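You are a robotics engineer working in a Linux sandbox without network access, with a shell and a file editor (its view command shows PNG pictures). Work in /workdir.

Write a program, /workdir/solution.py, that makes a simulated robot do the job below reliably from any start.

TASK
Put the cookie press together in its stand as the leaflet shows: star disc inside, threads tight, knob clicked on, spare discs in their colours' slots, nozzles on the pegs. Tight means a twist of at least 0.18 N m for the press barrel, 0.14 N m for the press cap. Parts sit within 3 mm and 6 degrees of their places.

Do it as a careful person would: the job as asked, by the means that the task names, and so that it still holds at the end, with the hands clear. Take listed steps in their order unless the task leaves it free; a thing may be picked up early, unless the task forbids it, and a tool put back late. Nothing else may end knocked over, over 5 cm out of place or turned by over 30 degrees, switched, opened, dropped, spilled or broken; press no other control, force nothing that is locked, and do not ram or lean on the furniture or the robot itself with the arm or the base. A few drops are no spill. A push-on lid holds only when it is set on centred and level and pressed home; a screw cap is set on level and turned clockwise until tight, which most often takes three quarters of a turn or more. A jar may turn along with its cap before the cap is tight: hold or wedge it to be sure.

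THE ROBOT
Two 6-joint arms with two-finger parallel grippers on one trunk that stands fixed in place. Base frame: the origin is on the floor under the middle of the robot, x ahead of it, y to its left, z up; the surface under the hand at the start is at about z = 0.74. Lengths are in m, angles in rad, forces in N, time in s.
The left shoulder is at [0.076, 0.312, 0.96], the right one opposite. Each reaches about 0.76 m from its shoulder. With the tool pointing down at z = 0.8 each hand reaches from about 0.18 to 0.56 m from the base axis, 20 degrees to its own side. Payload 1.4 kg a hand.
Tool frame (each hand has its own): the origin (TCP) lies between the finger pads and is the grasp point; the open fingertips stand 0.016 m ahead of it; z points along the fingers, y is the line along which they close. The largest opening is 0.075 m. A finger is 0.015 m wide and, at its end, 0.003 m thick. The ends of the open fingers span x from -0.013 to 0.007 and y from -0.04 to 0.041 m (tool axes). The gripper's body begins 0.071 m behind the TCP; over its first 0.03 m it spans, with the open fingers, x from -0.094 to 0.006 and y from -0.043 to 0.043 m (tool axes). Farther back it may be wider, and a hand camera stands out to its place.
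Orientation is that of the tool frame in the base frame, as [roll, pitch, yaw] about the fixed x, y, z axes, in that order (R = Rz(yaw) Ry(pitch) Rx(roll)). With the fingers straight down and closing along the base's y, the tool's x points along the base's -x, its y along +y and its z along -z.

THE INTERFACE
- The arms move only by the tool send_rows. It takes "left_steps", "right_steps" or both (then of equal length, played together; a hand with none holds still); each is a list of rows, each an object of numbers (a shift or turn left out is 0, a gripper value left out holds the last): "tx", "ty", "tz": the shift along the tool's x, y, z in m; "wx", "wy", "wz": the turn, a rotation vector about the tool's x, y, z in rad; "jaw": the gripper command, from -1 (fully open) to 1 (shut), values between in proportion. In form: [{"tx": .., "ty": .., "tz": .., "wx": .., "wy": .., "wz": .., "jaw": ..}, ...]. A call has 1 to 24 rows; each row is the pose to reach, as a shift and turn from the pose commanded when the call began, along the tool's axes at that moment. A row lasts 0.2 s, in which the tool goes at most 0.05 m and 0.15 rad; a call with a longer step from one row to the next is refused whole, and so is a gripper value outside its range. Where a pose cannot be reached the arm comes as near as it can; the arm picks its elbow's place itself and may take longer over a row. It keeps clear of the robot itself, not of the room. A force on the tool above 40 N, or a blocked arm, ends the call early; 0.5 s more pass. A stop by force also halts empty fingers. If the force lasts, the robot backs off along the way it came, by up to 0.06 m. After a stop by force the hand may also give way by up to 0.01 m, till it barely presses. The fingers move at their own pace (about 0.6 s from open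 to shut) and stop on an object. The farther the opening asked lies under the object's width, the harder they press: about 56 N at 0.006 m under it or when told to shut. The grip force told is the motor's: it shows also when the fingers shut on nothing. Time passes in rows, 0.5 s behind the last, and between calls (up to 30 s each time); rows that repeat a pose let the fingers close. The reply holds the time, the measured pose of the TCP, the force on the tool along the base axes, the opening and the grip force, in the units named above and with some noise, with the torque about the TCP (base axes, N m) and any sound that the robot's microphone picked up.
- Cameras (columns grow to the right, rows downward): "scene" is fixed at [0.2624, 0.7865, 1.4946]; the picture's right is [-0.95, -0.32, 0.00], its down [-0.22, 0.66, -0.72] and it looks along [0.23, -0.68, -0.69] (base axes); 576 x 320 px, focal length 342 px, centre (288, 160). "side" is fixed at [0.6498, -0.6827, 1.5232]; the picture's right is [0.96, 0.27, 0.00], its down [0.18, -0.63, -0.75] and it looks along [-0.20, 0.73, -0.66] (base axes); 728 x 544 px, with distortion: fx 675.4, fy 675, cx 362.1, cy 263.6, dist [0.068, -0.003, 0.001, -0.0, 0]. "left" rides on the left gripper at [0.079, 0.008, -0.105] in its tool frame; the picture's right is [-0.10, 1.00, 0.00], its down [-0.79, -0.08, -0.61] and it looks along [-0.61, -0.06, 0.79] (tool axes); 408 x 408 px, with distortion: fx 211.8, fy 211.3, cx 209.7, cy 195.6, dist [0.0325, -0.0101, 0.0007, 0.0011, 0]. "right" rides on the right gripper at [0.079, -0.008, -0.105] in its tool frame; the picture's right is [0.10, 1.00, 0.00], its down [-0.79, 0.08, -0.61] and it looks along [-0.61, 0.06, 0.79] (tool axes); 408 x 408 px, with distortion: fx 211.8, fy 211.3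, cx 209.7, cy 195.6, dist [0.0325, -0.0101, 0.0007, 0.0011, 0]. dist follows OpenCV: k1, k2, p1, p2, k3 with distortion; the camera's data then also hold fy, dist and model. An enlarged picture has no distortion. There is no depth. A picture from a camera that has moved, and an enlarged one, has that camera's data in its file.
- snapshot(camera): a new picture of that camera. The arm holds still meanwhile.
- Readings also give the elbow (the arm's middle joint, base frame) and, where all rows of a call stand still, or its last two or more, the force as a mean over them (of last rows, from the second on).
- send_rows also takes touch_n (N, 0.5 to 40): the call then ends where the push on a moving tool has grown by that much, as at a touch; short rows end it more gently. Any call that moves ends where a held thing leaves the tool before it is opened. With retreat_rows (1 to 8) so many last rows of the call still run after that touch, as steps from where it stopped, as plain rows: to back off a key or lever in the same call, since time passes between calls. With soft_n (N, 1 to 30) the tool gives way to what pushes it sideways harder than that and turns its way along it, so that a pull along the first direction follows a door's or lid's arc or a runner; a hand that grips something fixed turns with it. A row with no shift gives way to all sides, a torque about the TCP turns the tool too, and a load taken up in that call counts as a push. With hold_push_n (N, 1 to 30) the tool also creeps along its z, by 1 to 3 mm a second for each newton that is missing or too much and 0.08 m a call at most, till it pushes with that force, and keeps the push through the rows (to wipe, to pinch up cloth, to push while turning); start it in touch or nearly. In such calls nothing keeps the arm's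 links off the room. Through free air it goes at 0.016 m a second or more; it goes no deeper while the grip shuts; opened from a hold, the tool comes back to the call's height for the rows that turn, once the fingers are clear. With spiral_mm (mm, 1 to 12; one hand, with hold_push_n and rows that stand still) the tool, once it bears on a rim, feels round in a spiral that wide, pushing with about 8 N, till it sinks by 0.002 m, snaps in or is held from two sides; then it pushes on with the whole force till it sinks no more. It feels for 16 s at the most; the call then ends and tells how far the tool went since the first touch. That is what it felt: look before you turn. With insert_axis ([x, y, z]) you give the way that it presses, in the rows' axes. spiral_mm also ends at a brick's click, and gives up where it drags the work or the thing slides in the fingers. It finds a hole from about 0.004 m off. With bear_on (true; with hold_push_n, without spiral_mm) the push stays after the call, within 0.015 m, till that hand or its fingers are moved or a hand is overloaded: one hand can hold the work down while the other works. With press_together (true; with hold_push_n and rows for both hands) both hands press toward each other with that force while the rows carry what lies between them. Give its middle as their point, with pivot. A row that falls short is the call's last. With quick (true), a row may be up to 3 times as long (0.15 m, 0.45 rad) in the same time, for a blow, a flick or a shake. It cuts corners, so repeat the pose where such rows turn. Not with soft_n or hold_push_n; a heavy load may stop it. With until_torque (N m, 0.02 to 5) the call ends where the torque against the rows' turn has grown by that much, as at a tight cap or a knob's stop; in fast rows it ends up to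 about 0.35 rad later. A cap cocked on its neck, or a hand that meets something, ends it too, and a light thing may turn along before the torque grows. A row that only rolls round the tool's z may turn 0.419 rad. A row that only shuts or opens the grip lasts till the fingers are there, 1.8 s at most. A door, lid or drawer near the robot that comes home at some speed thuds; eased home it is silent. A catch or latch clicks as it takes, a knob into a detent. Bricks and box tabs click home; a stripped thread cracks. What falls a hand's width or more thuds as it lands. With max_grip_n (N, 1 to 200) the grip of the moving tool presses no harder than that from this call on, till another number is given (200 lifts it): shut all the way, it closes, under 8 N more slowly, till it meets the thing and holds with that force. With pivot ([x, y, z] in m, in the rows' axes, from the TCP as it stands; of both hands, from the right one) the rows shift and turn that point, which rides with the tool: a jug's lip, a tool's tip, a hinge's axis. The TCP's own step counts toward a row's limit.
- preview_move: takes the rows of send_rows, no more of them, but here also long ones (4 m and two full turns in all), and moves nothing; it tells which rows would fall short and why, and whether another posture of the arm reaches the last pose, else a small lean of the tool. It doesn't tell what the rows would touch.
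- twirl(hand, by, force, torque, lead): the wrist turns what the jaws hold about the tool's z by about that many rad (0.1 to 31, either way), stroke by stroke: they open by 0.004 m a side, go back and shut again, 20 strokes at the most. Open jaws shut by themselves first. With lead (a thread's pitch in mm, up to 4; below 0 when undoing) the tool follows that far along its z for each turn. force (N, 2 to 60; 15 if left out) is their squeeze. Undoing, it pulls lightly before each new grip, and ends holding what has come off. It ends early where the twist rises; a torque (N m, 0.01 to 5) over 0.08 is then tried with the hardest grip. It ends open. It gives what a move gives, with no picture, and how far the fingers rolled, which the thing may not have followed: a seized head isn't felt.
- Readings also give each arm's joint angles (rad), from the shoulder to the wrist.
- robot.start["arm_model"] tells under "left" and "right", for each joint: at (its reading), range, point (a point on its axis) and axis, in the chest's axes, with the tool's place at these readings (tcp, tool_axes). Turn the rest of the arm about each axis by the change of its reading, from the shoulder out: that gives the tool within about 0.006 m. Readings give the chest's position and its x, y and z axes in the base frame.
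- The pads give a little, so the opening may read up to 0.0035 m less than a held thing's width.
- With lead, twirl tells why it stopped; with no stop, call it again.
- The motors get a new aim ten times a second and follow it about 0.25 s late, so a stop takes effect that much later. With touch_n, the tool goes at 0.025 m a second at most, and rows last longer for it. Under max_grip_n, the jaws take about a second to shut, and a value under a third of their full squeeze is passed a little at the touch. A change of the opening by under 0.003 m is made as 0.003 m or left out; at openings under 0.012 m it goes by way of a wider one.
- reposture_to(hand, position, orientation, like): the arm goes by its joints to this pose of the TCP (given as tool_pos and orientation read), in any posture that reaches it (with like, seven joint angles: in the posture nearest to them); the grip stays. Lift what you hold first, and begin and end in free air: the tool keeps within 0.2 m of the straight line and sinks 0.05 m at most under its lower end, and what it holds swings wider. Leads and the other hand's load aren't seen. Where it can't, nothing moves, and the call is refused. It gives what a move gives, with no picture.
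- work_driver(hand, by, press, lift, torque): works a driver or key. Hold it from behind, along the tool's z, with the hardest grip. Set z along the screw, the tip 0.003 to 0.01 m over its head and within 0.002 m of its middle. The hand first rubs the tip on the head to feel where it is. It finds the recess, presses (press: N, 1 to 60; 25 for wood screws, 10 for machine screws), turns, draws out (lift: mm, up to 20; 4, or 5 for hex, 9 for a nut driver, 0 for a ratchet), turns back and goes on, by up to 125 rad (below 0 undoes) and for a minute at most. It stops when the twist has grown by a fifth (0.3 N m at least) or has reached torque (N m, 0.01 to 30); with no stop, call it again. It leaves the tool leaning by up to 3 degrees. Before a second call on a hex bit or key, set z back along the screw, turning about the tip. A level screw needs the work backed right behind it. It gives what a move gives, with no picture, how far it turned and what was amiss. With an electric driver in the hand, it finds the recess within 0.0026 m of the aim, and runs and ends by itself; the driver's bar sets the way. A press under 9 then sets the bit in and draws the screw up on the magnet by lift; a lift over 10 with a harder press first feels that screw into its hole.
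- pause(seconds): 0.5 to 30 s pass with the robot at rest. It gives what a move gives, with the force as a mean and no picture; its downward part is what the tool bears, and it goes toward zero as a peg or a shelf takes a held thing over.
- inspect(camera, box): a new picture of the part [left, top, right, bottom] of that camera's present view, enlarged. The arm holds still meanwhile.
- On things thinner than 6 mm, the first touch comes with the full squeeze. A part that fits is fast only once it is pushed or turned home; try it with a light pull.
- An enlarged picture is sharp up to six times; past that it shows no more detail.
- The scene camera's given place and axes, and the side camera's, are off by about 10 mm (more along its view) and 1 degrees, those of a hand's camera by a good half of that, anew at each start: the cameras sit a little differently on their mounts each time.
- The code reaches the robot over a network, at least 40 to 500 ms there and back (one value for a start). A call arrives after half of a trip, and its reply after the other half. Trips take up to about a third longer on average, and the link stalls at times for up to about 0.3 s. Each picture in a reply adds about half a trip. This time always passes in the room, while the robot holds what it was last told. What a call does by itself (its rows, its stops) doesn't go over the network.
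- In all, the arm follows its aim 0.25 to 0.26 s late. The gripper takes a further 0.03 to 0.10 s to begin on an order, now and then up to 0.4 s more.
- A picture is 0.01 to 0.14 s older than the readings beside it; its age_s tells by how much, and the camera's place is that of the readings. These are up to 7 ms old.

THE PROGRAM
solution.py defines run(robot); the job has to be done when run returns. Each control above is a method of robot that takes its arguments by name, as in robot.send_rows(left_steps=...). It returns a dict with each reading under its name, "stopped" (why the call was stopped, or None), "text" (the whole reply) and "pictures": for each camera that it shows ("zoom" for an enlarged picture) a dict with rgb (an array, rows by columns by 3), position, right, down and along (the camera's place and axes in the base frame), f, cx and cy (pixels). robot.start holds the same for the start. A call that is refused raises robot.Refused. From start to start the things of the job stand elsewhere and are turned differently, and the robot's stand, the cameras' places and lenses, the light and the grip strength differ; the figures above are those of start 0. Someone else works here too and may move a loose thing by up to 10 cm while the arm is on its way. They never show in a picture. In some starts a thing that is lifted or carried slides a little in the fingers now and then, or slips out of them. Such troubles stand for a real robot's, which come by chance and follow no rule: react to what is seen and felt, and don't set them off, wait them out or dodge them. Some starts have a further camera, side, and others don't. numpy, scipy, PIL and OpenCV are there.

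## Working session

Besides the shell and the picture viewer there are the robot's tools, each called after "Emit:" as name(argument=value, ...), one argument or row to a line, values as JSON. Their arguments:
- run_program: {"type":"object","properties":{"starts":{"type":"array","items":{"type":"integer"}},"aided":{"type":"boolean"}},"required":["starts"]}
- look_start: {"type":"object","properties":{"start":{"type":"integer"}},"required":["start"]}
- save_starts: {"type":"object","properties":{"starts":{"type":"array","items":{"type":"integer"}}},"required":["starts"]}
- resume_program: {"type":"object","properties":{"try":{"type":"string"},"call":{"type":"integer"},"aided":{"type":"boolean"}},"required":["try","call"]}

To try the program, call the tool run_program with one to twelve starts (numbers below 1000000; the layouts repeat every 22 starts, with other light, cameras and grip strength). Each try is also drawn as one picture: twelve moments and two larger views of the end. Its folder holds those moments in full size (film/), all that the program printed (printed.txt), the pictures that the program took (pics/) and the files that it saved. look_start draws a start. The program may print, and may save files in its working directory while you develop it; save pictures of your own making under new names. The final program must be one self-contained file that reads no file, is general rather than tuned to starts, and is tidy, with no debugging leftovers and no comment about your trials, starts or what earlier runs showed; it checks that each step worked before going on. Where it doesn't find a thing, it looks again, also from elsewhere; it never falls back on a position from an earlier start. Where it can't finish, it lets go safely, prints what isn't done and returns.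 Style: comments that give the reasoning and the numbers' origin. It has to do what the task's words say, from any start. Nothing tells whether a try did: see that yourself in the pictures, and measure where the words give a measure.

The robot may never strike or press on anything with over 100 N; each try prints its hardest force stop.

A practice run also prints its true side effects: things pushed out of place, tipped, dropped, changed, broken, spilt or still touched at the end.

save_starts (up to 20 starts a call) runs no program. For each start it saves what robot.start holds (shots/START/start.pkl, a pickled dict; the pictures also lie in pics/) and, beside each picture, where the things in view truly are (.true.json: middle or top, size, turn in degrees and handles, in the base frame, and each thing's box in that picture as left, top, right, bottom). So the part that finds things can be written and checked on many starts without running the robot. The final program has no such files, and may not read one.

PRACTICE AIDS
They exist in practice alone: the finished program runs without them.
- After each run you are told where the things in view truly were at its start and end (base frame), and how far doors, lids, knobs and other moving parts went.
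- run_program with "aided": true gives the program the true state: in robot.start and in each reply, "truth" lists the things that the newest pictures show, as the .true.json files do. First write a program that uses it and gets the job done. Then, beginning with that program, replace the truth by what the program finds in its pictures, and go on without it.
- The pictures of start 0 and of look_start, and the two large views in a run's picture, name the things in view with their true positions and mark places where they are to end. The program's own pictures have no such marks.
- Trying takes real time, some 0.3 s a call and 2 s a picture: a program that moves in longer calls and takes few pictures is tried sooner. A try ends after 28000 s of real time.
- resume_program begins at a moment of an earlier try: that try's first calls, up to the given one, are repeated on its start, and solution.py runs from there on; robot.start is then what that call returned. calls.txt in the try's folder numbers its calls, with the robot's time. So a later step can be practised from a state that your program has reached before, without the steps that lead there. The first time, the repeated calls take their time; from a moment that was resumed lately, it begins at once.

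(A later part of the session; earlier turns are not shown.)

```bash
cd /workdir && cat src/30_arm.py src/45_calibration.py
```

```text
# --------------------------------------------------------------------------
# The arms.
# --------------------------------------------------------------------------

JOINTS = [0, 1, 3, 4, 5, 6]  # the readings hold a dummy third joint
# Link lengths as in robot.start["arm_model"], with the arm stretched ahead.
SHOULDER, UPPER_ARM, FOREARM, WRIST = 0.02, 0.264, (0.245, 0.06), 0.0741
FLANGE = shift(0.1662, 0, -0.044) @ ry(np.pi / 2)
STIFFNESS = np.array([80.0, 80, 80, 10, 10, 10])  # N m/rad: force read per lag
# How far friction keeps each moving joint behind its aim: as a rule, and at most.
FRICTION = np.array([0.11, 0.62, 0.45, 0.27, 0.2, 0.2]) * DEG
MOST_FRICTION = np.array([0.45, 1.2, 1.1, 0.9, 0.7, 0.7]) * DEG
FLEX = 0.4 * MM  # m/N by which a pressing hand is read lower than it is
OPEN, EMPTY = 0.075, 0.5 * MM  # the widest opening, and less than a held disc reads
PADS, TIPS = 10 * MM * UP, 16 * MM * UP  # where the fingers touch a part, and end, in the tool's frame
STANDOFF = shift(z=-40 * MM)  # a hand comes and goes along its fingers
# Postures that hold a camera 0.4 m over the table's near edge, looking ahead and down.
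# At the outer one an arm is out of the other's way.
INNER_LOOKOUT, OUTER_LOOKOUT = np.radians([(34, 0, 84, 81, 102, 50), (-29, -5, 88, 80, 75, -36)])


def finger_shape(side):
    """A finger about its pad: a 12 mm tip that widens backward and thickens."""
    sections = [(16, -7, 0, 2.5), (-12, -34, 0, 7), (-40, -62, 1, 19), (-54, -96, 2, 27), (-78, -96, 2, 30)]
    rings = [[(x, side * y, z) for x in (6.5, back) for y in (inner, outer)]
             for z, back, inner, outer in sections]
    return Shape([Solid(a + b) for a, b in zip(rings, rings[1:])])


def finger_outline(width):
    """Both fingers' silhouette as the hand's own camera sees it."""
    corners = np.array([(6, 24, -50), (6, 6.5, -12), (6, 2, 16), (6, 0, 16), (-6, 0, 16), (-45, 1, -24)])
    rows = []
    for side in (-1, 1):
        line = (corners + (0, width / MM / 2, 0)) * (1, side, 1)
        for a, b, count in zip(line, line[1:], (10, 14, 4, 8, 16)):
            points = strew(a, b, np.linalg.norm(b - a) / count)
            rows.append(edge_rows(points, unit(b - a), np.eye(3)[0], np.eye(3)[0]))
    return Shape([prism(rectangle(1, 1), 0, 1)], rows)


FINGERS = {side: finger_shape(side) for side in (-1, 1)}
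PALM = Shape([prism(rectangle(102, 92, -45), -96, -68), turned([(31, -205), (31, -96)], x=-44),
              prism(rectangle(24, 36, -85), -115, -96),
              prism(rectangle(90, 26, 30), -127, -114),  # the camera's stalk
              Solid([(85 + x, y, -115 + z) for x, z in polygon(21, 8) for y in (-23, 23)])])
WRIST_MOTOR = Shape([turned([(34, 30), (34, 100)], x=74), prism(rectangle(80, 76, 5), -36, 75)])
FOREARM_TUBE = Shape([Solid([(x, y, z + dz) for x, z in ((-30, 0), (60, 60), (245, 60))
                             for y, dz in polygon(38, 8)])])
UPPER_TUBE = Shape([turned([(45, 0), (45, 300)])])


def hand_at(tool, width):
    return [*(Thing("finger", FINGERS[side], tool @ shift(y=side * width / 2)) for side in (-1, 1)),
            Thing("palm", PALM, tool)]


class Kinematics:
    """Where a hand truly is, given its joint readings.

    The readings are off by a shift and turn of the arm's foot, an offset in
    each joint and the links' sag; the camera sits a little off on its mount.
    `errors` holds all these; they are fitted to sightings of the stand.
    """

    DOUBT = np.r_[spread(15, 15, 0.5, 0.5), np.array([1.5, 2, 2, 4, 4, 5]) * DEG,
                  np.full(4, 0.6 * DEG), spread(0.4, 0.4, 0.5, 0.5)]

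    def __init__(self, model, chest):
        self.mount = np.eye(4)  # the camera in the tool's frame
        self.foot = shift(*model["point"][0][:2]) @ shift(*chest)
        self.sense = np.sign(model["axis"][0][2])  # the arms mirror each other
        self.limits = np.array(model["range"])[JOINTS]
        self.set_errors(np.zeros(len(self.DOUBT)))

    def set_errors(self, errors):
        self.errors = errors
        self.skew = nudge(np.eye(4), errors[16:])
        self.trim(np.eye(4))

    def trim(self, correction):
        """Correct what the model leaves unexplained, for postures near the present one."""
        self.base = correction @ nudge(self.foot, self.errors[:6]) @ inverse(self.foot)

    def chain(self, q):
        """Frames of the upper arm, forearm, wrist and tool, as they are read."""
        q = np.moveaxis(q, -1, 0)
        upper = self.foot @ rz(self.sense * q[0]) @ shift(SHOULDER) @ ry(q[1])
        fore = upper @ shift(z=UPPER_ARM) @ ry(q[2] - np.pi / 2)
        wrist = fore @ shift(FOREARM[0], 0, FOREARM[1]) @ ry(q[3])
        tool = wrist @ shift(WRIST) @ rz(self.sense * (np.pi / 2 - q[4])) @ rx(self.sense * q[5]) @ FLANGE
        return upper, fore, wrist, tool

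    def unchain(self, tool):
        """The readings, elbow up, at which the tool is read at a pose, or NaN."""
        hand = inverse(self.foot) @ tool @ inverse(FLANGE)
        x, y, z = np.moveaxis(hand[..., :3, 3], -1, 0)
        slew = np.arctan2(y, x)
        hand = rz(-slew) @ hand
        pitch = np.arctan2(-hand[..., 2, 0], hand[..., 0, 0])
        out, up = np.hypot(x, y) - SHOULDER - WRIST * np.cos(pitch), z + WRIST * np.sin(pitch)
        forearm = np.hypot(*FOREARM)
        cosine = (out ** 2 + up ** 2 - UPPER_ARM ** 2 - forearm ** 2) / (2 * UPPER_ARM * forearm)
        bend = np.arccos(np.where(np.abs(cosine) < 1, cosine, np.nan))
        shoulder = np.arctan2(out, up) - np.arctan2(forearm * np.sin(bend), UPPER_ARM + forearm * np.cos(bend))
        elbow = bend + np.arctan2(FOREARM[1], FOREARM[0])
        return np.stack([self.sense * slew, shoulder, elbow, pitch - shoulder - elbow + np.pi / 2,
                         np.pi / 2 - self.sense * np.arcsin(hand[..., 1, 0].clip(-1, 1)),
                         self.sense * np.arctan2(-hand[..., 1, 2], hand[..., 1, 1])], axis=-1)

    def joint_errors(self, q):
        """Offsets, and sag in proportion to the weight's lever about each joint."""
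        fore = q[..., 1] + q[..., 2] - np.pi / 2
        pitch = fore + q[..., 3]
        hand = np.cos(pitch) * (0.6 + 0.4 * np.sin(q[..., 4]))
        elbow = 0.78 * np.cos(fore - 0.24) + 0.22 * hand
        shoulder = np.sin(q[..., 1]) + 0.7 * elbow
        sideways = np.sin(pitch) * np.cos(q[..., 4])
        levers = np.stack([0 * hand, shoulder - 1, elbow - 0.8, hand - 0.4, sideways, 0 * hand], axis=-1)
        return self.errors[6:12] + levers * np.r_[0, self.errors[12:16], 0]

    def links(self, q):
        return [self.base @ frame for frame in self.chain(q + self.joint_errors(q))]

    def tool(self, q):
        return self.links(q)[-1]

    def camera(self, q):
        return self.tool(q) @ self.skew @ self.mount

    def solve(self, tool):
        """The readings at which the tool truly has a pose, or NaN."""
        true = q = self.unchain(inverse(self.base) @ tool)
        for _ in range(3):
            q = true - self.joint_errors(q)
        return q

    def slack(self, q):
        """Angle left to the nearest joint limit or to a stretched elbow."""
        room = np.minimum(q - self.limits[:, 0], self.limits[:, 1] - q).min(-1)
        # The elbow is straight at 0.24 rad; the wrist locks at its fifth joint's ends.
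        room = np.minimum(room, np.minimum(q[..., 2] - 0.5, 1.3 - np.abs(q[..., 4] - np.pi / 2)))
        return np.nan_to_num(room, nan=-1.0)

    def jacobian(self, q, point=(0, 0, 0), as_read=False):
        postures = q + np.vstack([np.zeros(6), 1e-5 * np.eye(6)])
        poses = (self.chain(postures)[-1] if as_read else self.tool(postures)) @ shift(*point)
        return step_between(poses[0], poses[1:]).T * 1e5


def leading(path):
    """The aims that take the joints along a path, against their friction."""
    return path[1:] + (np.diff(path, axis=0) / (0.07 * DEG)).clip(-1, 1) * FRICTION


def camera_pose(picture):
    pose = shift(*picture["position"])
    pose[:3, :3] = Rotation.from_matrix(np.c_[picture["right"], picture["down"], picture["along"]]).as_matrix()
    return pose


class Arm:
    """One arm: its readings, its moves and its camera."""

    def __init__(self, robot, side, readings):
        self.robot, self.side, self.readings = robot, side, readings
        self.picture = robot.start["pictures"][side]
        self.model = Kinematics(robot.start["arm_model"][side], readings["chest position"])
        self.given_mount = inverse(self.model.chain(self.q)[-1]) @ camera_pose(self.picture)
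        self.model.mount = self.given_mount
        self.aim = self.q  # the joint angles last commanded
        self.aim_known = False
        self.lag = np.zeros(6)  # where each joint stands within its friction's slack
        self.held = None  # a Thing, its pose in the tool's frame
        self.sounds = ""

    def reading(self, name):
        return np.array(self.readings[f"{self.side}_{name}"], float)

    def call(self, control, **arguments):
        reply = getattr(self.robot, control)(**arguments)
        self.readings.update(reply)
        self.sounds += reply["text"].partition("heard:")[2]
        return reply

    @property
    def q(self):
        """Joint angles; the tool's position is read more finely than they are."""
        coarse = self.reading("joint angles")[JOINTS]
        rates = self.model.jacobian(coarse, as_read=True)[:3]
        miss = self.reading("tool_pos") - self.model.chain(coarse)[-1][:3, 3]
        return coarse + rates.T @ np.linalg.solve(rates @ rates.T + 0.03 * np.eye(3), miss)

    @property
    def tool(self):
        return self.model.tool(self.q)

    @property
    def width(self):
        return float(self.reading("gripper_width"))

    @property
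    def load(self):
        """The held part, in the base frame."""
        return self.held.at(self.tool @ self.held.pose)

    def body(self, q=None, width=None):
        """The arm's links as things, the fingers first."""
        upper, fore, wrist, tool = self.model.links(self.q if q is None else q)
        return [*hand_at(tool, self.width if width is None else width), Thing("wrist", WRIST_MOTOR, wrist),
                Thing("forearm", FOREARM_TUBE, fore), Thing("upper arm", UPPER_TUBE, upper)]

    def clearance(self, postures, width, obstacles, held=None):
        """Room about the arm in each posture, beyond what its shapes may be off by."""
        upper, fore, wrist, tool = self.model.links(postures)
        groups = [(tool, FINGERS[side], shift(y=side * width / 2), 0) for side in (-1, 1)]
        groups += [(tool, PALM, np.eye(4), 3 * MM), (wrist, WRIST_MOTOR, np.eye(4), 8 * MM),
                   (fore, FOREARM_TUBE, np.eye(4), 8 * MM)]
        groups += [(tool, held.shape, held.pose, 0)] if held else []
        rooms = [room_about(shape, frames @ pose, obstacles) - allowance for frames, shape, pose, allowance in groups]
        # The robot refuses to bring a hand within 70 mm of its upper arm's axis.
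        palm = carry(inverse(upper) @ tool, PALM.corners)
        palm[..., 2] -= palm[..., 2].clip(0, UPPER_ARM)
        return np.min([*rooms, np.linalg.norm(palm, axis=2).min(1) - 70 * MM], axis=0)

    def send(self, aims, width=None, **options):
        """Command one set of joint angles per row. Returns the last reply."""
        if np.isnan(aims).any():
            raise Setback(f"the {self.side} arm is stretched out")
        for first in range(0, len(aims), 24):
            batch = np.array(aims[first:first + 24])
            poses = inverse(self.model.chain(self.aim)[-1]) @ self.model.chain(batch)[-1]
            rows = [dict(zip(("tx", "ty", "tz", "wx", "wy", "wz"), step))
                    for step in step_between(np.eye(4), poses).tolist()]
            if width is not None:
                for row in rows:
                    row["jaw"] = float(np.clip(1 - 2 * width / OPEN, -1, 1))
            reply = self.call("send_rows", **{f"{self.side}_steps": rows}, **options)
            for aim in batch:
                self.aim, self.lag = aim, (self.lag + aim - self.aim).clip(-FRICTION, FRICTION)
            if "left the tool" in reply["text"]:
                self.held = None
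            if reply["stopped"] or "out of reach" in reply["text"]:
                self.aim, self.aim_known = self.q, False
                raise Setback(f"the {self.side} arm was stopped: {reply['stopped'] or 'out of reach'}")
        return reply

    def relax(self):
        """Aim outright where the arm is, so that it does not spring when the fingers open."""
        aim = self.q
        pose = self.model.chain(aim)[-1]
        with suppress(self.robot.Refused):  # as it is next to the other hand
            self.call("reposture_to", hand=self.side, position=pose[:3, 3].tolist(),
                      orientation=Rotation.from_matrix(pose[:3, :3]).as_euler("xyz").tolist(),
                      like=np.insert(aim, 2, 0).tolist())
            self.aim, self.aim_known, self.lag = aim, True, np.zeros(6)

    def pin_aim(self):
        """Rows count from the commanded pose, which is not told after a stop."""
        if not self.aim_known:
            self.relax()

    def paced(self, corners, stride):
        """Rows along a joint path, none longer than `stride` (or 3 rad per metre of it)."""
        if np.isnan(corners).any():
            return corners
        fine = np.vstack([corners[:1], *(np.linspace(a, b, 21)[1:] for a, b in zip(corners, corners[1:]))])
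        tools = self.model.chain(fine)[-1]
        steps = step_between(tools[:-1], tools[1:])
        lengths = np.max([np.linalg.norm(steps[:, :3], axis=1), np.linalg.norm(steps[:, 3:], axis=1) / 3,
                          np.abs(np.diff(fine, axis=0)).max(1) / 4], axis=0)
        run = np.r_[0, np.cumsum(lengths + 1e-9)]
        # The soft arm swings after a sudden stop, so the last rows get shorter.
        strides = [min(stride, 4 * MM)]
        while sum(strides) < run[-1]:
            strides.insert(0, min(stride, 2.5 * strides[0]))
        marks = np.cumsum(strides) * run[-1] / sum(strides)
        return np.stack([np.interp(marks, run, joint) for joint in fine.T], axis=1)

    def follow(self, corners, stride, width=None):
        """Run along a joint path through free air."""
        self.pin_aim()
        self.send(self.paced(np.vstack([self.aim, leading(corners)]), stride), width)

    def joint_rates(self):
        """How the joints' aims change with a commanded shift."""
        return np.linalg.inv(self.model.jacobian(self.aim, as_read=True))[:, :3]

    def send_shifts(self, shifts, **options):
        """Command shifts from the present aim, and no turn.

        Commands are resolved to about half a degree, so that any turn jolts
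        the joints by millimetres; a plain shift is good to half a millimetre.
        """
        return self.send(self.model.unchain(shift(*np.transpose(shifts)) @ self.model.chain(self.aim)[-1]), **options)

    def glide(self, offset, point, stride=8 * MM, **options):
        """Move a point of the hand along a straight line."""
        self.pin_aim()
        rates, joint_rates = self.model.jacobian(self.q, point)[:3], self.joint_rates()
        count = int(1.5 * np.linalg.norm(offset) / stride) + 1
        line = np.outer(1 - (1 - np.arange(1, count + 1) / count) ** 1.5, offset)
        shifts = line.copy()
        for _ in range(60):  # grow the commands till they have taken up the friction's slack
            lag = self.lag + shifts @ joint_rates.T
            shifts += 0.5 * (line - (lag - lag.clip(-FRICTION, FRICTION)) @ rates.T)
        return self.send_shifts(line + 0.8 * (shifts - line), **options)  # better short than past

    def withdraw(self):
        """Draw the hand back along its fingers, as far as the arm reaches that way."""
        ways = np.outer((1, 0.75, 0.5, 0.25), rotate(self.tool, STANDOFF[:3, 3]))
        self.glide(ways[np.argmax(self.model.slack(self.model.solve(shift(*ways.T) @ self.tool)) > -0.05)], PADS)

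    def miss(self, goal, point):
        """The way from a point of the hand to where it is at a goal pose."""
        return carry(goal, point) - carry(self.tool, point)

    def held_back(self, point):
        """How far something other than the joints' friction keeps a point from its aim."""
        lead = self.aim - self.q
        return self.model.jacobian(self.q, point)[:3] @ (lead - lead.clip(-MOST_FRICTION, MOST_FRICTION))

    def creep(self, goal, point, way, stride=3 * MM, across=1.5 * MM):
        """Bring a point of the hand to a goal along a line, unless it meets something.

        The friction varies too much to be foreseen, so this goes in short
        steps, each of which mends the last. Returns the distance left.
        """
        nearest, idle = np.inf, 0
        while idle < 6:
            miss, held_back = self.miss(goal, point), self.held_back(point)
            left = miss @ way
            aside = miss - left * way
            off = np.linalg.norm(aside)
            distance = np.hypot(max(left, 0), off)
            nearest, idle = (distance, 0) if distance < nearest - 0.6 * MM else (nearest, idle + 1)
            note("  creep", round(left / MM, 1), aside / MM, held_back / MM)
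            if held_back @ way > (3 * MM if idle else 9 * MM) or left < 1 * MM and off < across:
                break
            ahead = min(max(left, 0), max(left / 2, 3 * MM), stride * np.clip(1.5 - off / stride, 0, 1))
            self.glide((ahead + held_back @ way) * way + 0.7 * unit(aside) * max(off - across / 4, 0) - held_back, point)
        return self.miss(goal, point) @ way

    def strain(self, q, push, point):
        """How far ahead to aim the joints, which are springs, to press a point down."""
        return self.model.jacobian(q, point)[2] * -push / STIFFNESS

    def grip(self, squeeze):
        self.send([self.aim], 0.0, max_grip_n=squeeze)
        self.send([self.aim] * 2)

    def release(self, opening):
        self.send([self.aim], opening, max_grip_n=200)
        self.held = None

    def field(self):
        """What the camera would show now; for its geometry only."""
        return View(self.picture, self.model.camera(self.q))

    def look(self, points=None, margin=0.0, box=None, others=()):
        """An enlarged picture about some points, or of a box of pixels."""
        whole = self.field()
        if box is None:
            pixels = whole.project(points).clip(0, whole.size)
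            half = np.ptp(pixels, axis=0).max() / 2 + margin * whole.scale(points.mean(0))
            half = np.clip(half, whole.size[0] / 10, whole.size[0] / 2.2)
            middle = ((pixels.min(0) + pixels.max(0)) / 2).clip(half, whole.size - half)
            box = np.r_[middle - half, middle + half].clip(0, whole.size[0])
        picture = self.robot.inspect(camera=self.side, box=[float(edge) for edge in box])["pictures"]["zoom"]
        # The picture's pose is the freshest and finest reading of the arm.
        pose = camera_pose(picture) @ inverse(self.given_mount)
        self.readings[f"{self.side}_tool_pos"] = pose[:3, 3]
        self.readings[f"{self.side}_joint angles"] = np.insert(self.model.unchain(pose), 2, 0)
        return View(picture, self.model.camera(self.q), [*self.body()[:2], self.palm_front(), *others])

    def panorama(self, others):
        """The half of the picture that the fingers leave free, from eight enlarged tiles."""
        size = len(self.picture["rgb"])
        tile = 0.28 * size
        tiles = [self.look(box=(x, y, x + tile, y + tile), others=others)
                 for y in (0, 0.85 * tile) for x in np.linspace(0, 0.999 * size - tile, 4)]
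        return stitch(tiles)

    def palm_front(self):
        return Thing("palm", Shape(PALM.solids[:2]), self.tool)


# --------------------------------------------------------------------------
# Calibration. The readings are off by degrees and the fits are good to half
# a millimetre, so each arm is measured against the stand before it works.
# --------------------------------------------------------------------------

class Calibration:
    def __init__(self, bench):
        self.bench = bench
        self.sightings = {arm: [] for arm in bench.arms}

    def find_mount(self, arm):
        """Place the camera by the look of its own fingers."""
        fingers = Thing("fingers", finger_outline(arm.width), arm.tool)
        view = arm.look(carry(arm.tool, fingers.shape.edges[:, :3]), 8 * MM)
        view.blockers = []
        found = match([view], fingers, spread(5, 5, 0.5, 0.5))
        note("mount", arm.side, found.score, step_between(np.eye(4), inverse(arm.tool) @ found.thing.pose) / spread(1, 1, 1, 1))
        if found.score > 0.55:
            arm.model.mount = inverse(arm.model.skew) @ inverse(found.thing.pose) @ view.pose

    def add(self, arm, view, found):
        """Keep the stand's pose as the camera saw it, and how sure that is."""
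        seen = inverse(view.pose) @ found.thing.pose @ shift(*STAND.middle)
        axes = np.kron(np.eye(2), view.pose[:3, :3])
        doubt = np.linalg.inv(axes.T @ found.information @ axes + np.diag(spread(20, 20, 5, 5) ** -2))
        # The model leaves about 0.4 mm and 0.1 degrees at the camera unexplained.
        lever = about(-seen[:3, 3])
        doubt += lever * spread(0.4, 0.4, 0.1, 0.1) ** 2 @ lever.T
        self.sightings[arm].append((arm.q, seen, np.linalg.inv(np.linalg.cholesky(doubt))))

    def misfits(self, arm):
        if not self.sightings[arm]:
            return np.zeros((0, 6))
        q, seen, weight = map(np.array, zip(*self.sightings[arm]))
        expected = inverse(arm.model.camera(q)) @ self.bench.things["stand"].pose @ shift(*STAND.middle)
        return np.einsum("nij,nj->ni", weight, step_between(seen, expected))

    def fit(self):
        """Both arms' errors and the stand's place on the table, from all sightings."""
        arms, stand = self.bench.arms, self.bench.things["stand"]

        def residuals(guess):
            stand.pose = shift(*guess[:2] * 0.01, TABLE) @ rz(guess[2] * DEG)
            for arm, errors in zip(arms, guess[3:].reshape(2, -1)):
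                arm.model.set_errors(errors * Kinematics.DOUBT)
            misfits = np.vstack([self.misfits(arm) for arm in arms])
            # A sighting that is far off was a false match, and counts less.
            return np.r_[guess[3:], (misfits / (1 + dot(misfits, misfits)[:, None] / 25) ** 0.35).ravel()]

        guess = np.r_[stand.pose[:2, 3] / 0.01, heading(stand.pose) / DEG,
                      np.ravel([arm.model.errors / Kinematics.DOUBT for arm in arms])]
        residuals(least_squares(residuals, guess, method="lm", xtol=1e-4, ftol=1e-4).x)

    def sight(self, arm):
        """Look at the stand from where the arm is."""
        stand = self.bench.things["stand"]
        doubt = max(1.0, 5 * 0.6 ** len(self.sightings[arm]))
        view = arm.look(stand.corners, 12 * MM * doubt, others=self.bench.other(arm).body())
        found = match([view], stand, about(view.eye - stand.middle) * spread(3, 3, 0.9, 0.9) * doubt)
        found = match([view], found.thing, spread(3, 3, 2, 1))
        note("sight", arm.side, found.score, found.count, step_between(stand.pose, found.thing.pose) / spread(1, 1, 1, 1))
        if found.score > 0.45 and found.count > 150:
            self.add(arm, view, found)
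            self.fit()

    def measure(self, arm):
        """Sight the stand from postures that differ as much as possible."""
        choice = self.bench.viewpoints(arm, self.bench.things["stand"].middle, 0.24, 0.45)
        tour = [arm.q]
        for _ in range(9):
            tour.append(choice[np.linalg.norm(choice[:, None] - tour, axis=2).min(1).argmax()])
        tour[0] = OUTER_LOOKOUT
        while tour:
            self.bench.go(arm, tour.pop(joint_distance(np.array(tour), arm.q).argmin()))
            self.sight(arm)
        note("misfits", np.linalg.norm(self.misfits(arm), axis=1), arm.model.errors / np.r_[spread(1, 1, 1, 1), np.full(10, DEG), spread(1, 1, 1, 1)])

    def first_sight(self, arm):
        """Search a panorama for the stand, whose tilt and distance may seem well off."""
        for posture in (INNER_LOOKOUT, INNER_LOOKOUT + 25 * DEG * np.eye(6)[0], OUTER_LOOKOUT):
            view = self.bench.panorama(arm, posture)
            for guess in scan([view], "stand", STAND, (0,), 1)[:30]:
                freedom = np.c_[np.diag(spread(6, 6, 3, 4)), np.r_[0.05 * (view.eye - guess.middle), 0, 0, 0]]
                found = match([view], match([view], guess, freedom).thing, spread(3, 3, 2, 1))
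                if found.score > SURE and found.count > 200:
                    note("first sight", found.score, found.count, found.thing.middle * 1000, heading(found.thing.pose) / DEG)
                    self.bench.things.setdefault("stand", found.thing)
                    self.add(arm, view, found)
                    return self.fit()
        raise Setback("the stand is not to be seen")

    def run(self):
        """Measure each arm that has not yet had sightings enough."""
        arms = [arm for arm in self.bench.arms if len(self.sightings[arm]) < 8]
        for arm in arms:
            if not self.sightings[arm] and arm.width > OPEN / 2:
                self.find_mount(arm)
            self.bench.park(arm)
        for arm in arms:
            self.first_sight(arm)
            self.measure(arm)
```

```bash
cd /workdir && cat src/50_survey.py src/60_planner.py src/65_eyes.py
```

```text
# --------------------------------------------------------------------------
# Finding things: shapes are slid over the table in panoramas from both hands.
# --------------------------------------------------------------------------

REACH = ((0.24, 0.76), (-0.5, 0.68))  # the part of the table that is searched
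COARSE, FINE = 9 * MM, 4 * MM  # pitch of the search for the furniture and for the parts
# Log of red over green, of blue over green, and of the brightness over the table's.
HUES = {"red": (0.9, -0.29, -1.3), "green": (-0.45, -0.75, -0.7), "blue": (-0.26, 0.14, -0.8),
        "yellow": (0.18, -0.9, 0.1), "wood": (0.17, -0.33, -0.2), "grey": (0.01, -0.1, 0), "black": (0, -0.06, -0.9)}
SURE, LIKELY = 0.66, 0.48  # credit of a find; a shape on the wrong thing gets about 0.3


def grid(xs, ys):
    return np.array([(x, y, 0.0) for x in xs for y in ys])


def hues_at(view, points):
    red, green, blue = view.sample(view.project(points)[None])[0].T
    offsets = np.c_[red - green, blue - green, green - np.median(view.tones[::9, ::9, 1])][:, None] - [*HUES.values()]
    return np.array([*HUES])[np.linalg.norm(offsets * (1, 1, 0.35), axis=2).argmin(1)]  # shade counts little


def scan(views, name, shape, tilts, sides, others=()):
    """The likeliest places of a shape, the best first. Parts may also lie on the boards and the stand."""
    kind = KINDS.get(name)
    pitch = FINE if kind else COARSE
    # From one heading to the next, the shape's ends move by about two pitches.
    rests = [rz(turn - np.pi / sides) @ (resting(shape, tilt) if kind else np.eye(4)) for tilt in tilts
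             for turn in np.arange(0, 2 * np.pi / (1 if tilt % 180 else sides), 2.4 * pitch / shape.radius)]
    slides = grid(*[pitch * np.arange(-7, 8)] * 2)
    slabs = [Thing(o.name, Shape(o.shape.solids[:1]), o.pose) for o in others if kind and o.name in ("stand", *BOARDS)]
    found = []
    for cell in grid(*(np.arange(low + 7 * pitch, high + 7 * pitch, 15 * pitch) for low, high in REACH)):
        places = cell + slides + TABLE * UP
        for slab in slabs:
            places[slab.distance(places + 3 * MM * UP, 0.01) < 0, 2] = slab.corners[:, 2].max()
        free = np.all([other.distance(places + 5 * MM * UP, 0.01) > 0 for other in others], axis=0)
        shown = [free & view.shows(places + 0.015 * UP, others) for view in views]
        if kind and not any(np.isin(hues_at(view, places + 0.015 * UP)[seen], kind.colours).sum() > 3
                            for view, seen in zip(views, shown)):
            continue
        for rest in rests:
            hits, looks = np.zeros(len(places)), 0.5  # a place that one view alone shows counts less
            for view, seen in zip(views, shown):
                trace = Trace(view, Thing(name, shape, shift(*places[seen].mean(0)) @ rest)) if seen.any() else None
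                if trace and trace.count > 10:
                    some = slice(None, None, trace.count // 45 + 1)
                    pixels = view.project(trace.points[some] + (places[seen] - places[seen].mean(0))[:, None])
                    hits[seen] += view.nearness(pixels, trace.sectors[some], 1.2 * pitch * trace.scale).mean(1)
                    looks = looks + seen
            best = np.argmax(hits / looks)
            found.append(((hits / looks)[best], Thing(name, shape, shift(*places[best]) @ rest)))
    return [thing for _, thing in sorted(found, key=lambda entry: -entry[0])]


def distinct(things, count):
    """The first few things that are not just the same guess again."""
    kept = []
    for thing in things:
        if all(np.abs(thing.corners - other.corners).max() > 15 * MM for other in kept):
            kept.append(thing)
        if len(kept) == count:
            break
    return kept


def arrow_sense(view, barrel, others):
    """How much better the barrel's print fits with its arrow along z than against it, -1 to 1."""
    barrel = match([view], barrel, spread(1.5, 1.5, 1, 1), others).thing
    angle, z = np.meshgrid(np.arange(-120, 121, 2), np.arange(10, 75.1, 0.5))
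    normals = rz(angle.ravel() * DEG + np.arctan2(*carry(inverse(barrel.pose), view.eye)[1::-1]))[:, :3, 0]
    points = carry(barrel.pose, (24 * normals + z.reshape(-1, 1) * UP) * MM)
    shown = (dot(rotate(barrel.pose, normals), unit(view.eye - points)) > 0.25) & view.shows(points, others)
    unrolled = view.sample(view.project(points).reshape(*z.shape, 2))[..., 1]
    ink = cv2.morphologyEx(unrolled, cv2.MORPH_BLACKHAT, np.ones((25, 1))).clip(0, 0.4) * shown.reshape(z.shape)
    # The print: nine lines of a scale, long and short in turn, under a triangle.
    line = (z - 22.7) / 4.2
    scale = (np.abs(line - line.round().clip(0, 8)) < 0.13) & (np.abs(angle) < 29 - 14 * (line.round() % 2))
    triangle = (z > 61) & (np.abs(angle) < 1.8 * (70.5 - z))
    stamp = cv2.GaussianBlur(np.float32(0.7 * scale + triangle), (0, 0), 1)[4:-4, 44:-44]
    along, against = (cv2.matchTemplate(ink, way, cv2.TM_CCOEFF_NORMED).max() for way in (stamp, stamp[::-1].copy()))
    note("arrow", along, against)
    return along - against if max(along, against) > 0.55 else 0.0


class Survey:
    LEVEL = spread(7, 0.3, 0.1, 3)  # freedom of a thing that can only slide on the table

    def __init__(self, bench):
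        self.bench, self.views = bench, []

    def credit(self, thing, others):
        """How well the panoramas bear a thing out; each may be off by a millimetre."""
        if any(other.shape is thing.shape and np.linalg.norm(other.middle - thing.middle) < 0.012 for other in others):
            return 0.0
        matches = [match([view], thing, spread(1, 1, 1, 1), others) for view in self.views]
        credit = sum(found.score * found.count for found in matches) / (sum(found.count for found in matches) + 5)
        credit *= min(sum(Trace(view, thing, others).share for view in self.views) / 1.1, 1)  # a glimpse proves little
        if thing.name not in KINDS:
            return credit
        colours, skin = KINDS[thing.name].colours, carry(thing.pose, thing.shape.skin)
        hues = np.concatenate([hues_at(view, 0.85 * skin + 0.15 * thing.middle)[view.shows(skin, [thing, *others])]
                               for view in self.views])
        # A wrong colour rules a part out, and a colour that no other part has speaks for it.
        return min(2 * np.isin(hues, colours).sum() / (len(hues) + 1), 1) * (credit + 0.15 * (len(colours) == 1))

    def best_of(self, guesses, freedom):
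        """The credit of the guess that fits best, and that guess fitted."""
        ranks = [(0.0, None)]
        for guess in guesses:
            others = self.bench.around(guess.name)
            thing = match(self.views, guess, freedom, others).thing
            sunk = guess.corners[:, 2].min() - thing.corners[:, 2].min()  # into what it should lie on
            ranks.append((self.credit(thing, others) - 0.03 * max(sunk / MM - 4, 0), thing))
        note("  guesses", np.sort([rank[0] for rank in ranks[1:]])[::-1] * 100)
        return max(ranks, key=lambda rank: rank[0])

    def find(self, name, shape, hints, rests, sides, freedom):
        """Try where a thing was or should be, then search for it. Returns the best guess and its credit."""
        last = [self.bench.things.pop(name).pose] if name in self.bench.things else []
        best = self.best_of([Thing(name, shape, pose) for pose in (*last, *hints)], freedom)
        for tilts in rests:
            if best[0] < SURE:
                guesses = distinct(scan(self.views, name, shape, tilts, sides, self.bench.around()), 8)
                best = max(best, self.best_of(guesses, freedom), key=lambda rank: rank[0])
        if name in ("ring", "cap", "knob") and best[1]:  # these look much alike either way up
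            best = max(best, self.best_of([upended(best[1])], freedom), key=lambda rank: rank[0])
        if best[0] > LIKELY:
            self.bench.things[name] = best[1]
        note("found", name, best[0], best[1] and (best[1].middle * 1000), best[1] and best[1].axis * 10)
        return best

    def register(self, view):
        """Mend a panorama's pose by the stand, if that shows in it."""
        stand = self.bench.things["stand"]
        freedom = about(view.eye - stand.middle) * spread(0.7, 0.7, 0.2, 0.2)
        found = match([view], stand, freedom, self.bench.around("stand"))
        if found.score > LIKELY:
            view.pose = stand.pose @ inverse(found.thing.pose) @ view.pose
        return view

    def look_round(self):
        """Take new panoramas, and find in them what the hands have to keep clear of."""
        bench, self.views = self.bench, []
        bench.park_both()
        bench.explored = False
        self.views = [bench.panorama(arm, q) for arm in bench.arms for q in (INNER_LOOKOUT, OUTER_LOOKOUT)]
        if self.find("stand", STAND, [], [(0,)], 1, self.LEVEL)[0] < LIKELY:
            raise Setback("the stand is not to be seen")
        self.views = [self.register(view) for view in self.views]
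        self.find("leaflet", LEAFLET, [], [(0,)], 4, self.LEVEL)  # it faces the robot, to be read
        for name in BOARDS:
            self.find(name, PLAIN_BOARD, [], [(0,)], 4, self.LEVEL)
        # The slotted board is the one, and lies the way, in which its holders show.
        holders = [Thing(name, HOLDERS, bench.things[name].pose @ rz(turn * DEG))
                   for name in BOARDS if name in bench.things for turn in (0, 90, 180, 270)]
        for thing in sorted(holders, key=lambda thing: self.credit(thing, []))[-1:]:
            bench.things[thing.name] = Thing(thing.name, SLOTTED_BOARD, thing.pose)

    def look_closer(self, thing):
        """Add a panorama of a thing, from near by and from a new side."""
        earlier = unit(np.array([view.eye for view in self.views]) - thing.middle)
        arm = self.bench.face(thing, lambda sights: -2 * (sights @ earlier.T).max(1))
        self.views.append(self.register(self.bench.panorama(arm)))
        self.bench.park(arm)

    def find_part(self, name, seat):
        kind = KINDS[name]
        hints = [seat, *(board.pose @ rack for board in self.bench.around() for rack in RACKS
                         if board.shape is SLOTTED_BOARD and kind.shape is DISC)]
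        for enough in (0.58, 0.52, LIKELY, 0):
            credit, guess = self.find(name, kind.shape, hints, kind.rests, kind.sides, spread(3, 2, 5, 6))
            if credit >= enough:
                break
            # With no clue, look behind the tall things: at the far side, left and right.
            far_side = Thing(name, kind.shape, shift(0.6, 0.25 * (-1) ** len(self.views), TABLE + 0.02))
            self.look_closer(guess if credit > 0.4 else far_side)
            hints += [guess.pose] if guess else []

    def find_towel(self):
        """The towel has no fixed shape; it is what lies between the blue stripes."""
        self.bench.things.pop("towel", None)
        points = grid(*(np.arange(low - 0.05, high + 0.05, 6 * MM) for low, high in REACH)) + (TABLE + 0.02) * UP
        stripes = []
        for view in self.views:
            blue = points[view.frames(points) & (hues_at(view, points) == "blue")]
            stripes.append(blue[view.shows(view.drop(view.project(blue), TABLE + 1 * MM), self.bench.around())])
        stripes = np.vstack(stripes)[:, :2]
        apart = np.linalg.norm(stripes[:, None] - stripes, axis=2)
        stripes = stripes[((apart < 0.012).sum(1) > 5) & ((apart < 0.15).sum(1) > len(stripes) / 4)]  # no strays
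        if len(stripes) > 50:
            self.bench.things["towel"] = Thing("towel", Shape([prism(stripes / MM, 0, 50)]), shift(z=TABLE))


# --------------------------------------------------------------------------
# Planning. Most places can be reached only with a leaning hand, and a part
# may lie the wrong way round. So the way of a part is searched for among all
# its grips, with stops on the table and passes from hand to hand.
# Costs are in units of one such change of grip.
# --------------------------------------------------------------------------

LIFT = 30 * MM  # a part is lifted so far straight up, at least, before it is carried off
NOTCH = 8 * DEG  # a thread is turned in such steps, so that its stop is felt in time


def stances(arm, tools, opening, obstacles, rise=LIFT):
    """Postures for some tool poses, and their costs for want of reach and room."""
    there, before, above = (arm.model.solve(poses) for poses in (tools, tools @ STANDOFF, shift(z=rise) @ tools))
    slack = np.min([arm.model.slack(q) for q in (there, before, above)], axis=0)
    room, fit = np.ones(len(tools)), slack > 0.03
    for q in (there, before):
        if fit.any():
            room[fit] = np.minimum(room[fit], arm.clearance(q[fit], opening, obstacles))
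            fit &= room > -2 * MM
    costs = ((0.25 - slack) / 0.2).clip(0) ** 2 + ((4 * MM - room) / (3.5 * MM)).clip(0) ** 2
    # Among equals, take the one with the most to spare. An upright hand sees and presses best.
    costs += 0.1 * (1 - slack.clip(0, 1)) + 0.1 * np.abs(tools[:, 2, 1]) + 0.4 * (1 + tools[:, 2, 2])
    return there, np.where(fit, costs, np.inf)


@dataclass(eq=False)
class Hold:
    arm: Arm
    grip: Grip


class Planner:
    def __init__(self, bench):
        self.bench = bench

    def stance(self, hold, thing, rise=LIFT):
        """The best posture in which to hold a thing where it is, and its cost."""
        tools = thing.pose @ KINDS[thing.name].turns @ hold.grip.tool
        obstacles = [*self.bench.around(thing.name), thing, SURROUNDINGS]
        postures, costs = stances(hold.arm, tools, hold.grip.opening, obstacles, rise)
        return postures[costs.argmin()], costs.min()

    def holds(self, name):
        return [Hold(arm, grip) for arm in self.bench.arms for grip in KINDS[name].grips]

    def best_hold(self, *places):
        """The hold that best suits a part at all these places."""
        return min(self.holds(places[0].name),
                   key=lambda hold: hold.grip.cost + sum(self.stance(hold, place)[1] for place in places))

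    def touch(self, thing):
        """An arm and its tool's pose for setting the shut fingertips on top of a part."""
        name, point = thing.name, np.r_[thing.middle[:2], thing.corners[:, 2].max()]
        turns, leans = rz(np.arange(0, 360, 15) * DEG), ry(np.pi - np.arange(0, 70, 7.5) * DEG)
        tools = (shift(*point) @ turns[:, None, None] @ leans[:, None] @ turns[::2] @ shift(*-TIPS)).reshape(-1, 4, 4)
        costs = {arm: stances(arm, tools, 0, [*self.bench.around(name), SURROUNDINGS])[1] for arm in self.bench.arms}
        arm = min(costs, key=lambda arm: costs[arm].min())
        note("touch", arm.side, costs[arm].min(), angle_between(tools[costs[arm].argmin(), :3, 2], -UP) / DEG)
        if np.isinf(costs[arm].min()):
            raise Setback(f"no hand can get at the {name}")
        return arm, tools[costs[arm].argmin()]

    def sweep(self, thing, grips):
        """An arm and its tool's poses, half a notch apart, for a long and easy clockwise stroke."""
        count, options = round(2 * np.pi / NOTCH), []
        for arm, grip in itertools.product(self.bench.arms, grips):
            tools = thing.pose @ rz(-np.arange(3 * count) * NOTCH / 2) @ grip.tool
            postures, costs = stances(arm, tools[:2 * count:2], OPEN, [*self.bench.around(), SURROUNDINGS])
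            for notches in (6, 10, 14):
                spans = (np.arange(count)[:, None] + np.arange(notches + 1)) % count
                moves = np.nan_to_num(np.abs(np.diff(postures[spans], axis=1)))
                # The less the big joints move, the less their friction jerks the part.
                totals = costs[spans].max(1) + 7 / notches + 2.5 * moves[..., :3].sum(2).mean(1) + 9 * (moves.max((1, 2)) > 0.5)
                first = totals.argmin()
                options.append((totals[first], arm, tools[2 * first:2 * (first + notches) + 1]))
        cost, arm, tools = min(options, key=lambda option: option[0])
        note("sweep", cost, arm.side, len(tools), angle_between(tools[0, :3, 2], -UP) / DEG)
        if np.isinf(cost):
            raise Setback(f"no hand can turn the {thing.name}")
        return arm, tools

    @cached_property
    def offers(self):
        """For each arm, easy postures with the hand in the free air between the arms."""
        random, count = self.bench.random, 30000
        tools = shift(*random.uniform((0.3, -0.15, TABLE + 0.14), (0.5, 0.15, TABLE + 0.3), (count, 3)).T)
        tools[:, :3, :3] = Rotation.random(count, random).as_matrix()
        postures = {arm: arm.model.solve(tools) for arm in self.bench.arms}
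        return {arm: q[arm.model.slack(q) > 0.2] for arm, q in postures.items()}

    def meeting(self, name, giver, taker):
        """Postures of both arms for passing a part, or None."""
        part = Thing(name, KINDS[name].shape, shift(z=2))
        hand = [part, *(link for width in (giver.grip.width, giver.grip.opening)
                        for link in hand_at(part.pose @ giver.grip.tool, width))]
        grips = KINDS[name].turns @ taker.grip.tool
        room, apart = (np.min([room_about(link.shape, part.pose @ grips @ link.pose, things)
                               for link in hand_at(np.eye(4), width)], axis=0)
                       for width, things in ((taker.grip.opening, hand), (taker.grip.width, hand[1:])))
        reserve = 1.5 * MM * (giver.grip in KINDS[name].grips)  # for a grip that is yet to be taken
        grips = grips[(room > 1.5 * MM + reserve) & (apart > max(2 * MM + 2 * reserve, apart.max() - 2 * MM))][:6]
        if not len(grips):
            return None
        offers = self.offers[giver.arm]
        tools = giver.arm.model.tool(offers)[:, None] @ inverse(giver.grip.tool) @ grips
        postures = np.stack([taker.arm.model.solve(tools @ back) for back in (np.eye(4), STANDOFF)], axis=2)
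        slack = np.minimum(taker.arm.model.slack(postures).min(2), giver.arm.model.slack(offers)[:, None])
        things = [*self.bench.around(name), SURROUNDINGS]
        for i, j in zip(*np.unravel_index(np.argsort(-slack, axis=None)[:12], slack.shape)):
            links = giver.arm.body(offers[i])[3:]
            if (slack[i, j] > 0.15 and giver.arm.clearance(offers[i:i + 1], OPEN, things) > TRANSIT_MARGIN
                    and taker.arm.clearance(postures[i, j], OPEN, things + links).min() > TRANSIT_MARGIN):
                return offers[i], postures[i, j, 0]
        return None

    def stops(self, name, tilts):
        """The part set down on the barest spots before each arm and between them."""
        kind, stops = KINDS[name], []
        for side in (0.22, 0, -0.22):
            spots = np.array([(x, side + y, TABLE) for x in np.arange(0.27, 0.45, 0.015)
                              for y in np.arange(-0.09, 0.1, 0.015)])
            room = np.min([thing.distance(spots + 5 * MM * UP, 0.1) for thing in self.bench.around(name)], axis=0)
            best = np.argmax(room - 0.2 * np.hypot(spots[:, 0] - 0.4 + 0.05 * (side == 0), spots[:, 1] - side))
            for tilt in tilts if room[best] > kind.shape.radius else ():
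                stops += [Thing(name, kind.shape, shift(*spots[best]) @ rz(turn * DEG) @ resting(kind.shape, tilt))
                          for turn in range(0, 360, 45 if tilt % 180 else 360)]
        return stops

    def plan(self, start, seat, rise, whim):
        """The holds and stops that bring a part from a place, or out of a hold, to its seat.

        With some whim the grips cost a random extra, so that a way that failed is not just repeated.
        """
        kind = KINDS[seat.name]
        nodes = [start, seat, *self.holds(seat.name), *self.stops(seat.name, kind.steady)]
        held = [i for i, node in enumerate(nodes) if isinstance(node, Hold)]
        tools = np.array([kind.turns @ nodes[i].grip.tool for i in held])
        left = np.array([nodes[i].arm is self.bench.arms[0] for i in held])
        rises = [rise if node is seat else LIFT for node in nodes]

        # First guess the costs, without the obstacles. Hands meet best from opposite sides.
        costs = np.full((len(nodes), len(nodes)), np.inf)
        facing = np.einsum("ik,jnk->ijn", tools[:, 0, :3, 2], tools[:, :, :3, 2]).min(2)
        costs[np.ix_(held, held)] = np.where((left[:, None] != left) & (facing < 0.2), 1.7 + 0.4 * facing, np.inf)
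        for i in set(range(len(nodes))) - set(held):
            for arm, own in zip(self.bench.arms, (left, ~left)):
                guesses = stances(arm, (nodes[i].pose @ tools[own]).reshape(-1, 4, 4), PLAY, [], rises[i])[1]
                costs[i, np.compress(own, held)] = guesses.reshape(own.sum(), -1).min(1)
        costs = np.minimum(costs, costs.T)
        # A part that is laid on its side may roll, so standing it up is better.
        fees = np.array([node.grip.cost if isinstance(node, Hold) else 1.4 - 0.4 * node.axis[2] for node in nodes])
        fees[1] = 0
        fees[held] += whim * (1 + np.sin(0.6 * np.array(held) + self.bench.random.uniform(0, 7)))

        def true_cost(i, j):
            if i in held and j in held:
                return fees[j] + costs[i, j] if self.meeting(seat.name, nodes[i], nodes[j]) else np.inf
            hold, place = (i, j) if i in held else (j, i)
            return fees[j] + self.stance(nodes[hold], nodes[place], rises[place])[1]

        path, cost = cheapest_path(costs + fees, true_cost, 500)
        return [nodes[i] for i in path[1:]], cost


# --------------------------------------------------------------------------
# Close looks, to guide the hands.
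# --------------------------------------------------------------------------

class Eyes:
    def __init__(self, bench):
        self.bench = bench

    def spot(self, arms, thing, freedom, margin=8 * MM, points=None):
        """Look at a thing from where the arms are. Returns it at its fitted pose."""
        points, others = thing.corners if points is None else points, self.bench.beside(thing.name)
        views = [arm.look(points, margin, others=self.bench.other(arm).body()) for arm in arms]
        found = match(views, thing, freedom, others)
        note("spot", thing.name, len(arms), found.score, found.count, step_between(thing.pose, found.thing.pose) / spread(1, 1, 1, 1), thing=found.thing, views=len(arms))
        if found.score < 0.55:  # it may have slid, rolled or been moved farther than was thought
            views = [arm.look(points, margin + 20 * MM, others=self.bench.other(arm).body()) for arm in arms]
            steps = self.bench.random.normal(0, 2.5, (20, 6)) @ (np.diag(freedom) if freedom.ndim == 1 else freedom.T)
            best = max((match(views, displaced(thing, step), freedom, others) for step in steps),
                       key=lambda other: other.score * min(other.count / (found.count + 1), 1))
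            found = best if best.score > max(0.55, found.score + 0.12) else found
            note("wider", thing.name, best.score, best.count, step_between(thing.pose, best.thing.pose) / spread(1, 1, 1, 1), thing=best.thing, views=len(arms))
        if found.score < 0.4:
            raise Setback(f"the {thing.name} is not where it should be")
        return found.thing

    def check_load(self, arm, arms=None):
        """See how the part sits in the fingers; it can slide and pivot between the pads."""
        load = arm.load
        wobble = 4 if load.shape is DISC and arm.width > 0.02 else 1.5  # a disc held by its rim
        freedom = np.kron(np.eye(2), arm.tool[:3, :3]) * np.r_[3 * MM, 1 * MM, 3 * MM, np.radians([wobble, 6, wobble])]
        load = self.spot(arms or [arm], load, about(carry(arm.tool, PADS) - load.middle) @ freedom)
        arm.held = load.at(inverse(arm.tool) @ load.pose)

    def register(self, arm, point):
        """Trim an arm's model so that it sees the stand, near a point, right where it is."""
        stand = self.bench.things["stand"]
        point = np.r_[point[:2], stand.middle[2]]
        arm.model.trim(np.eye(4))
        if Trace(arm.field(), stand, [*self.bench.beside("stand"), *arm.body()[:2], arm.palm_front()]).count > 60:
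            seen = self.spot([arm], stand, about(point - stand.middle) * spread(2.5, 2, 0.4, 0.6), 0.08, point[None])
            arm.model.trim(stand.pose @ inverse(seen.pose))

    def watching(self, thing):
        """The arms whose cameras have a thing in near view."""
        return [arm for arm in self.bench.arms
                if np.linalg.norm(arm.field().eye - thing.middle) < 0.37 and arm.field().frames(thing.middle, 15)]

    def watch(self, helper, thing, postures=()):
        """Bring a camera to look at a thing, crosswise to the other arm's and clear of its postures."""
        other = self.bench.other(helper)
        sight = unit(other.field().eye - thing.middle)
        choice, _ = self.bench.vantages(helper, thing, 0.34, lambda sights: np.abs(np.cross(sights, sight)[:, 2]),
                                        [link for q in postures for link in other.body(q)])
        if len(choice):
            self.bench.go_to_any(helper, choice, 0.0)

    def arrow_from(self, barrel, side):
        """Look for the barrel's arrow from one side. Returns its sense along the barrel's z, or 0."""
        arm = self.bench.face(barrel, lambda sights: 3 * sights @ side)
        view = arm.look(barrel.corners, 10 * MM, others=self.bench.other(arm).body())
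        self.bench.park(arm)
        others = self.bench.around("barrel")
        return arrow_sense(view, match([view], barrel, spread(4, 3, 2, 3), others).thing, others)

    def examine(self, name):
        """Measure a part on the stand with both cameras."""
        thing = self.bench.things[name]
        for arm in self.bench.arms:
            if arm not in self.watching(thing):
                self.watch(arm, thing)
        for arm in self.watching(thing):
            self.register(arm, thing.middle)
        self.bench.things[name] = self.spot(self.watching(thing), thing, spread(1.5, 3, 3, 3))
        return self.bench.things[name]
```

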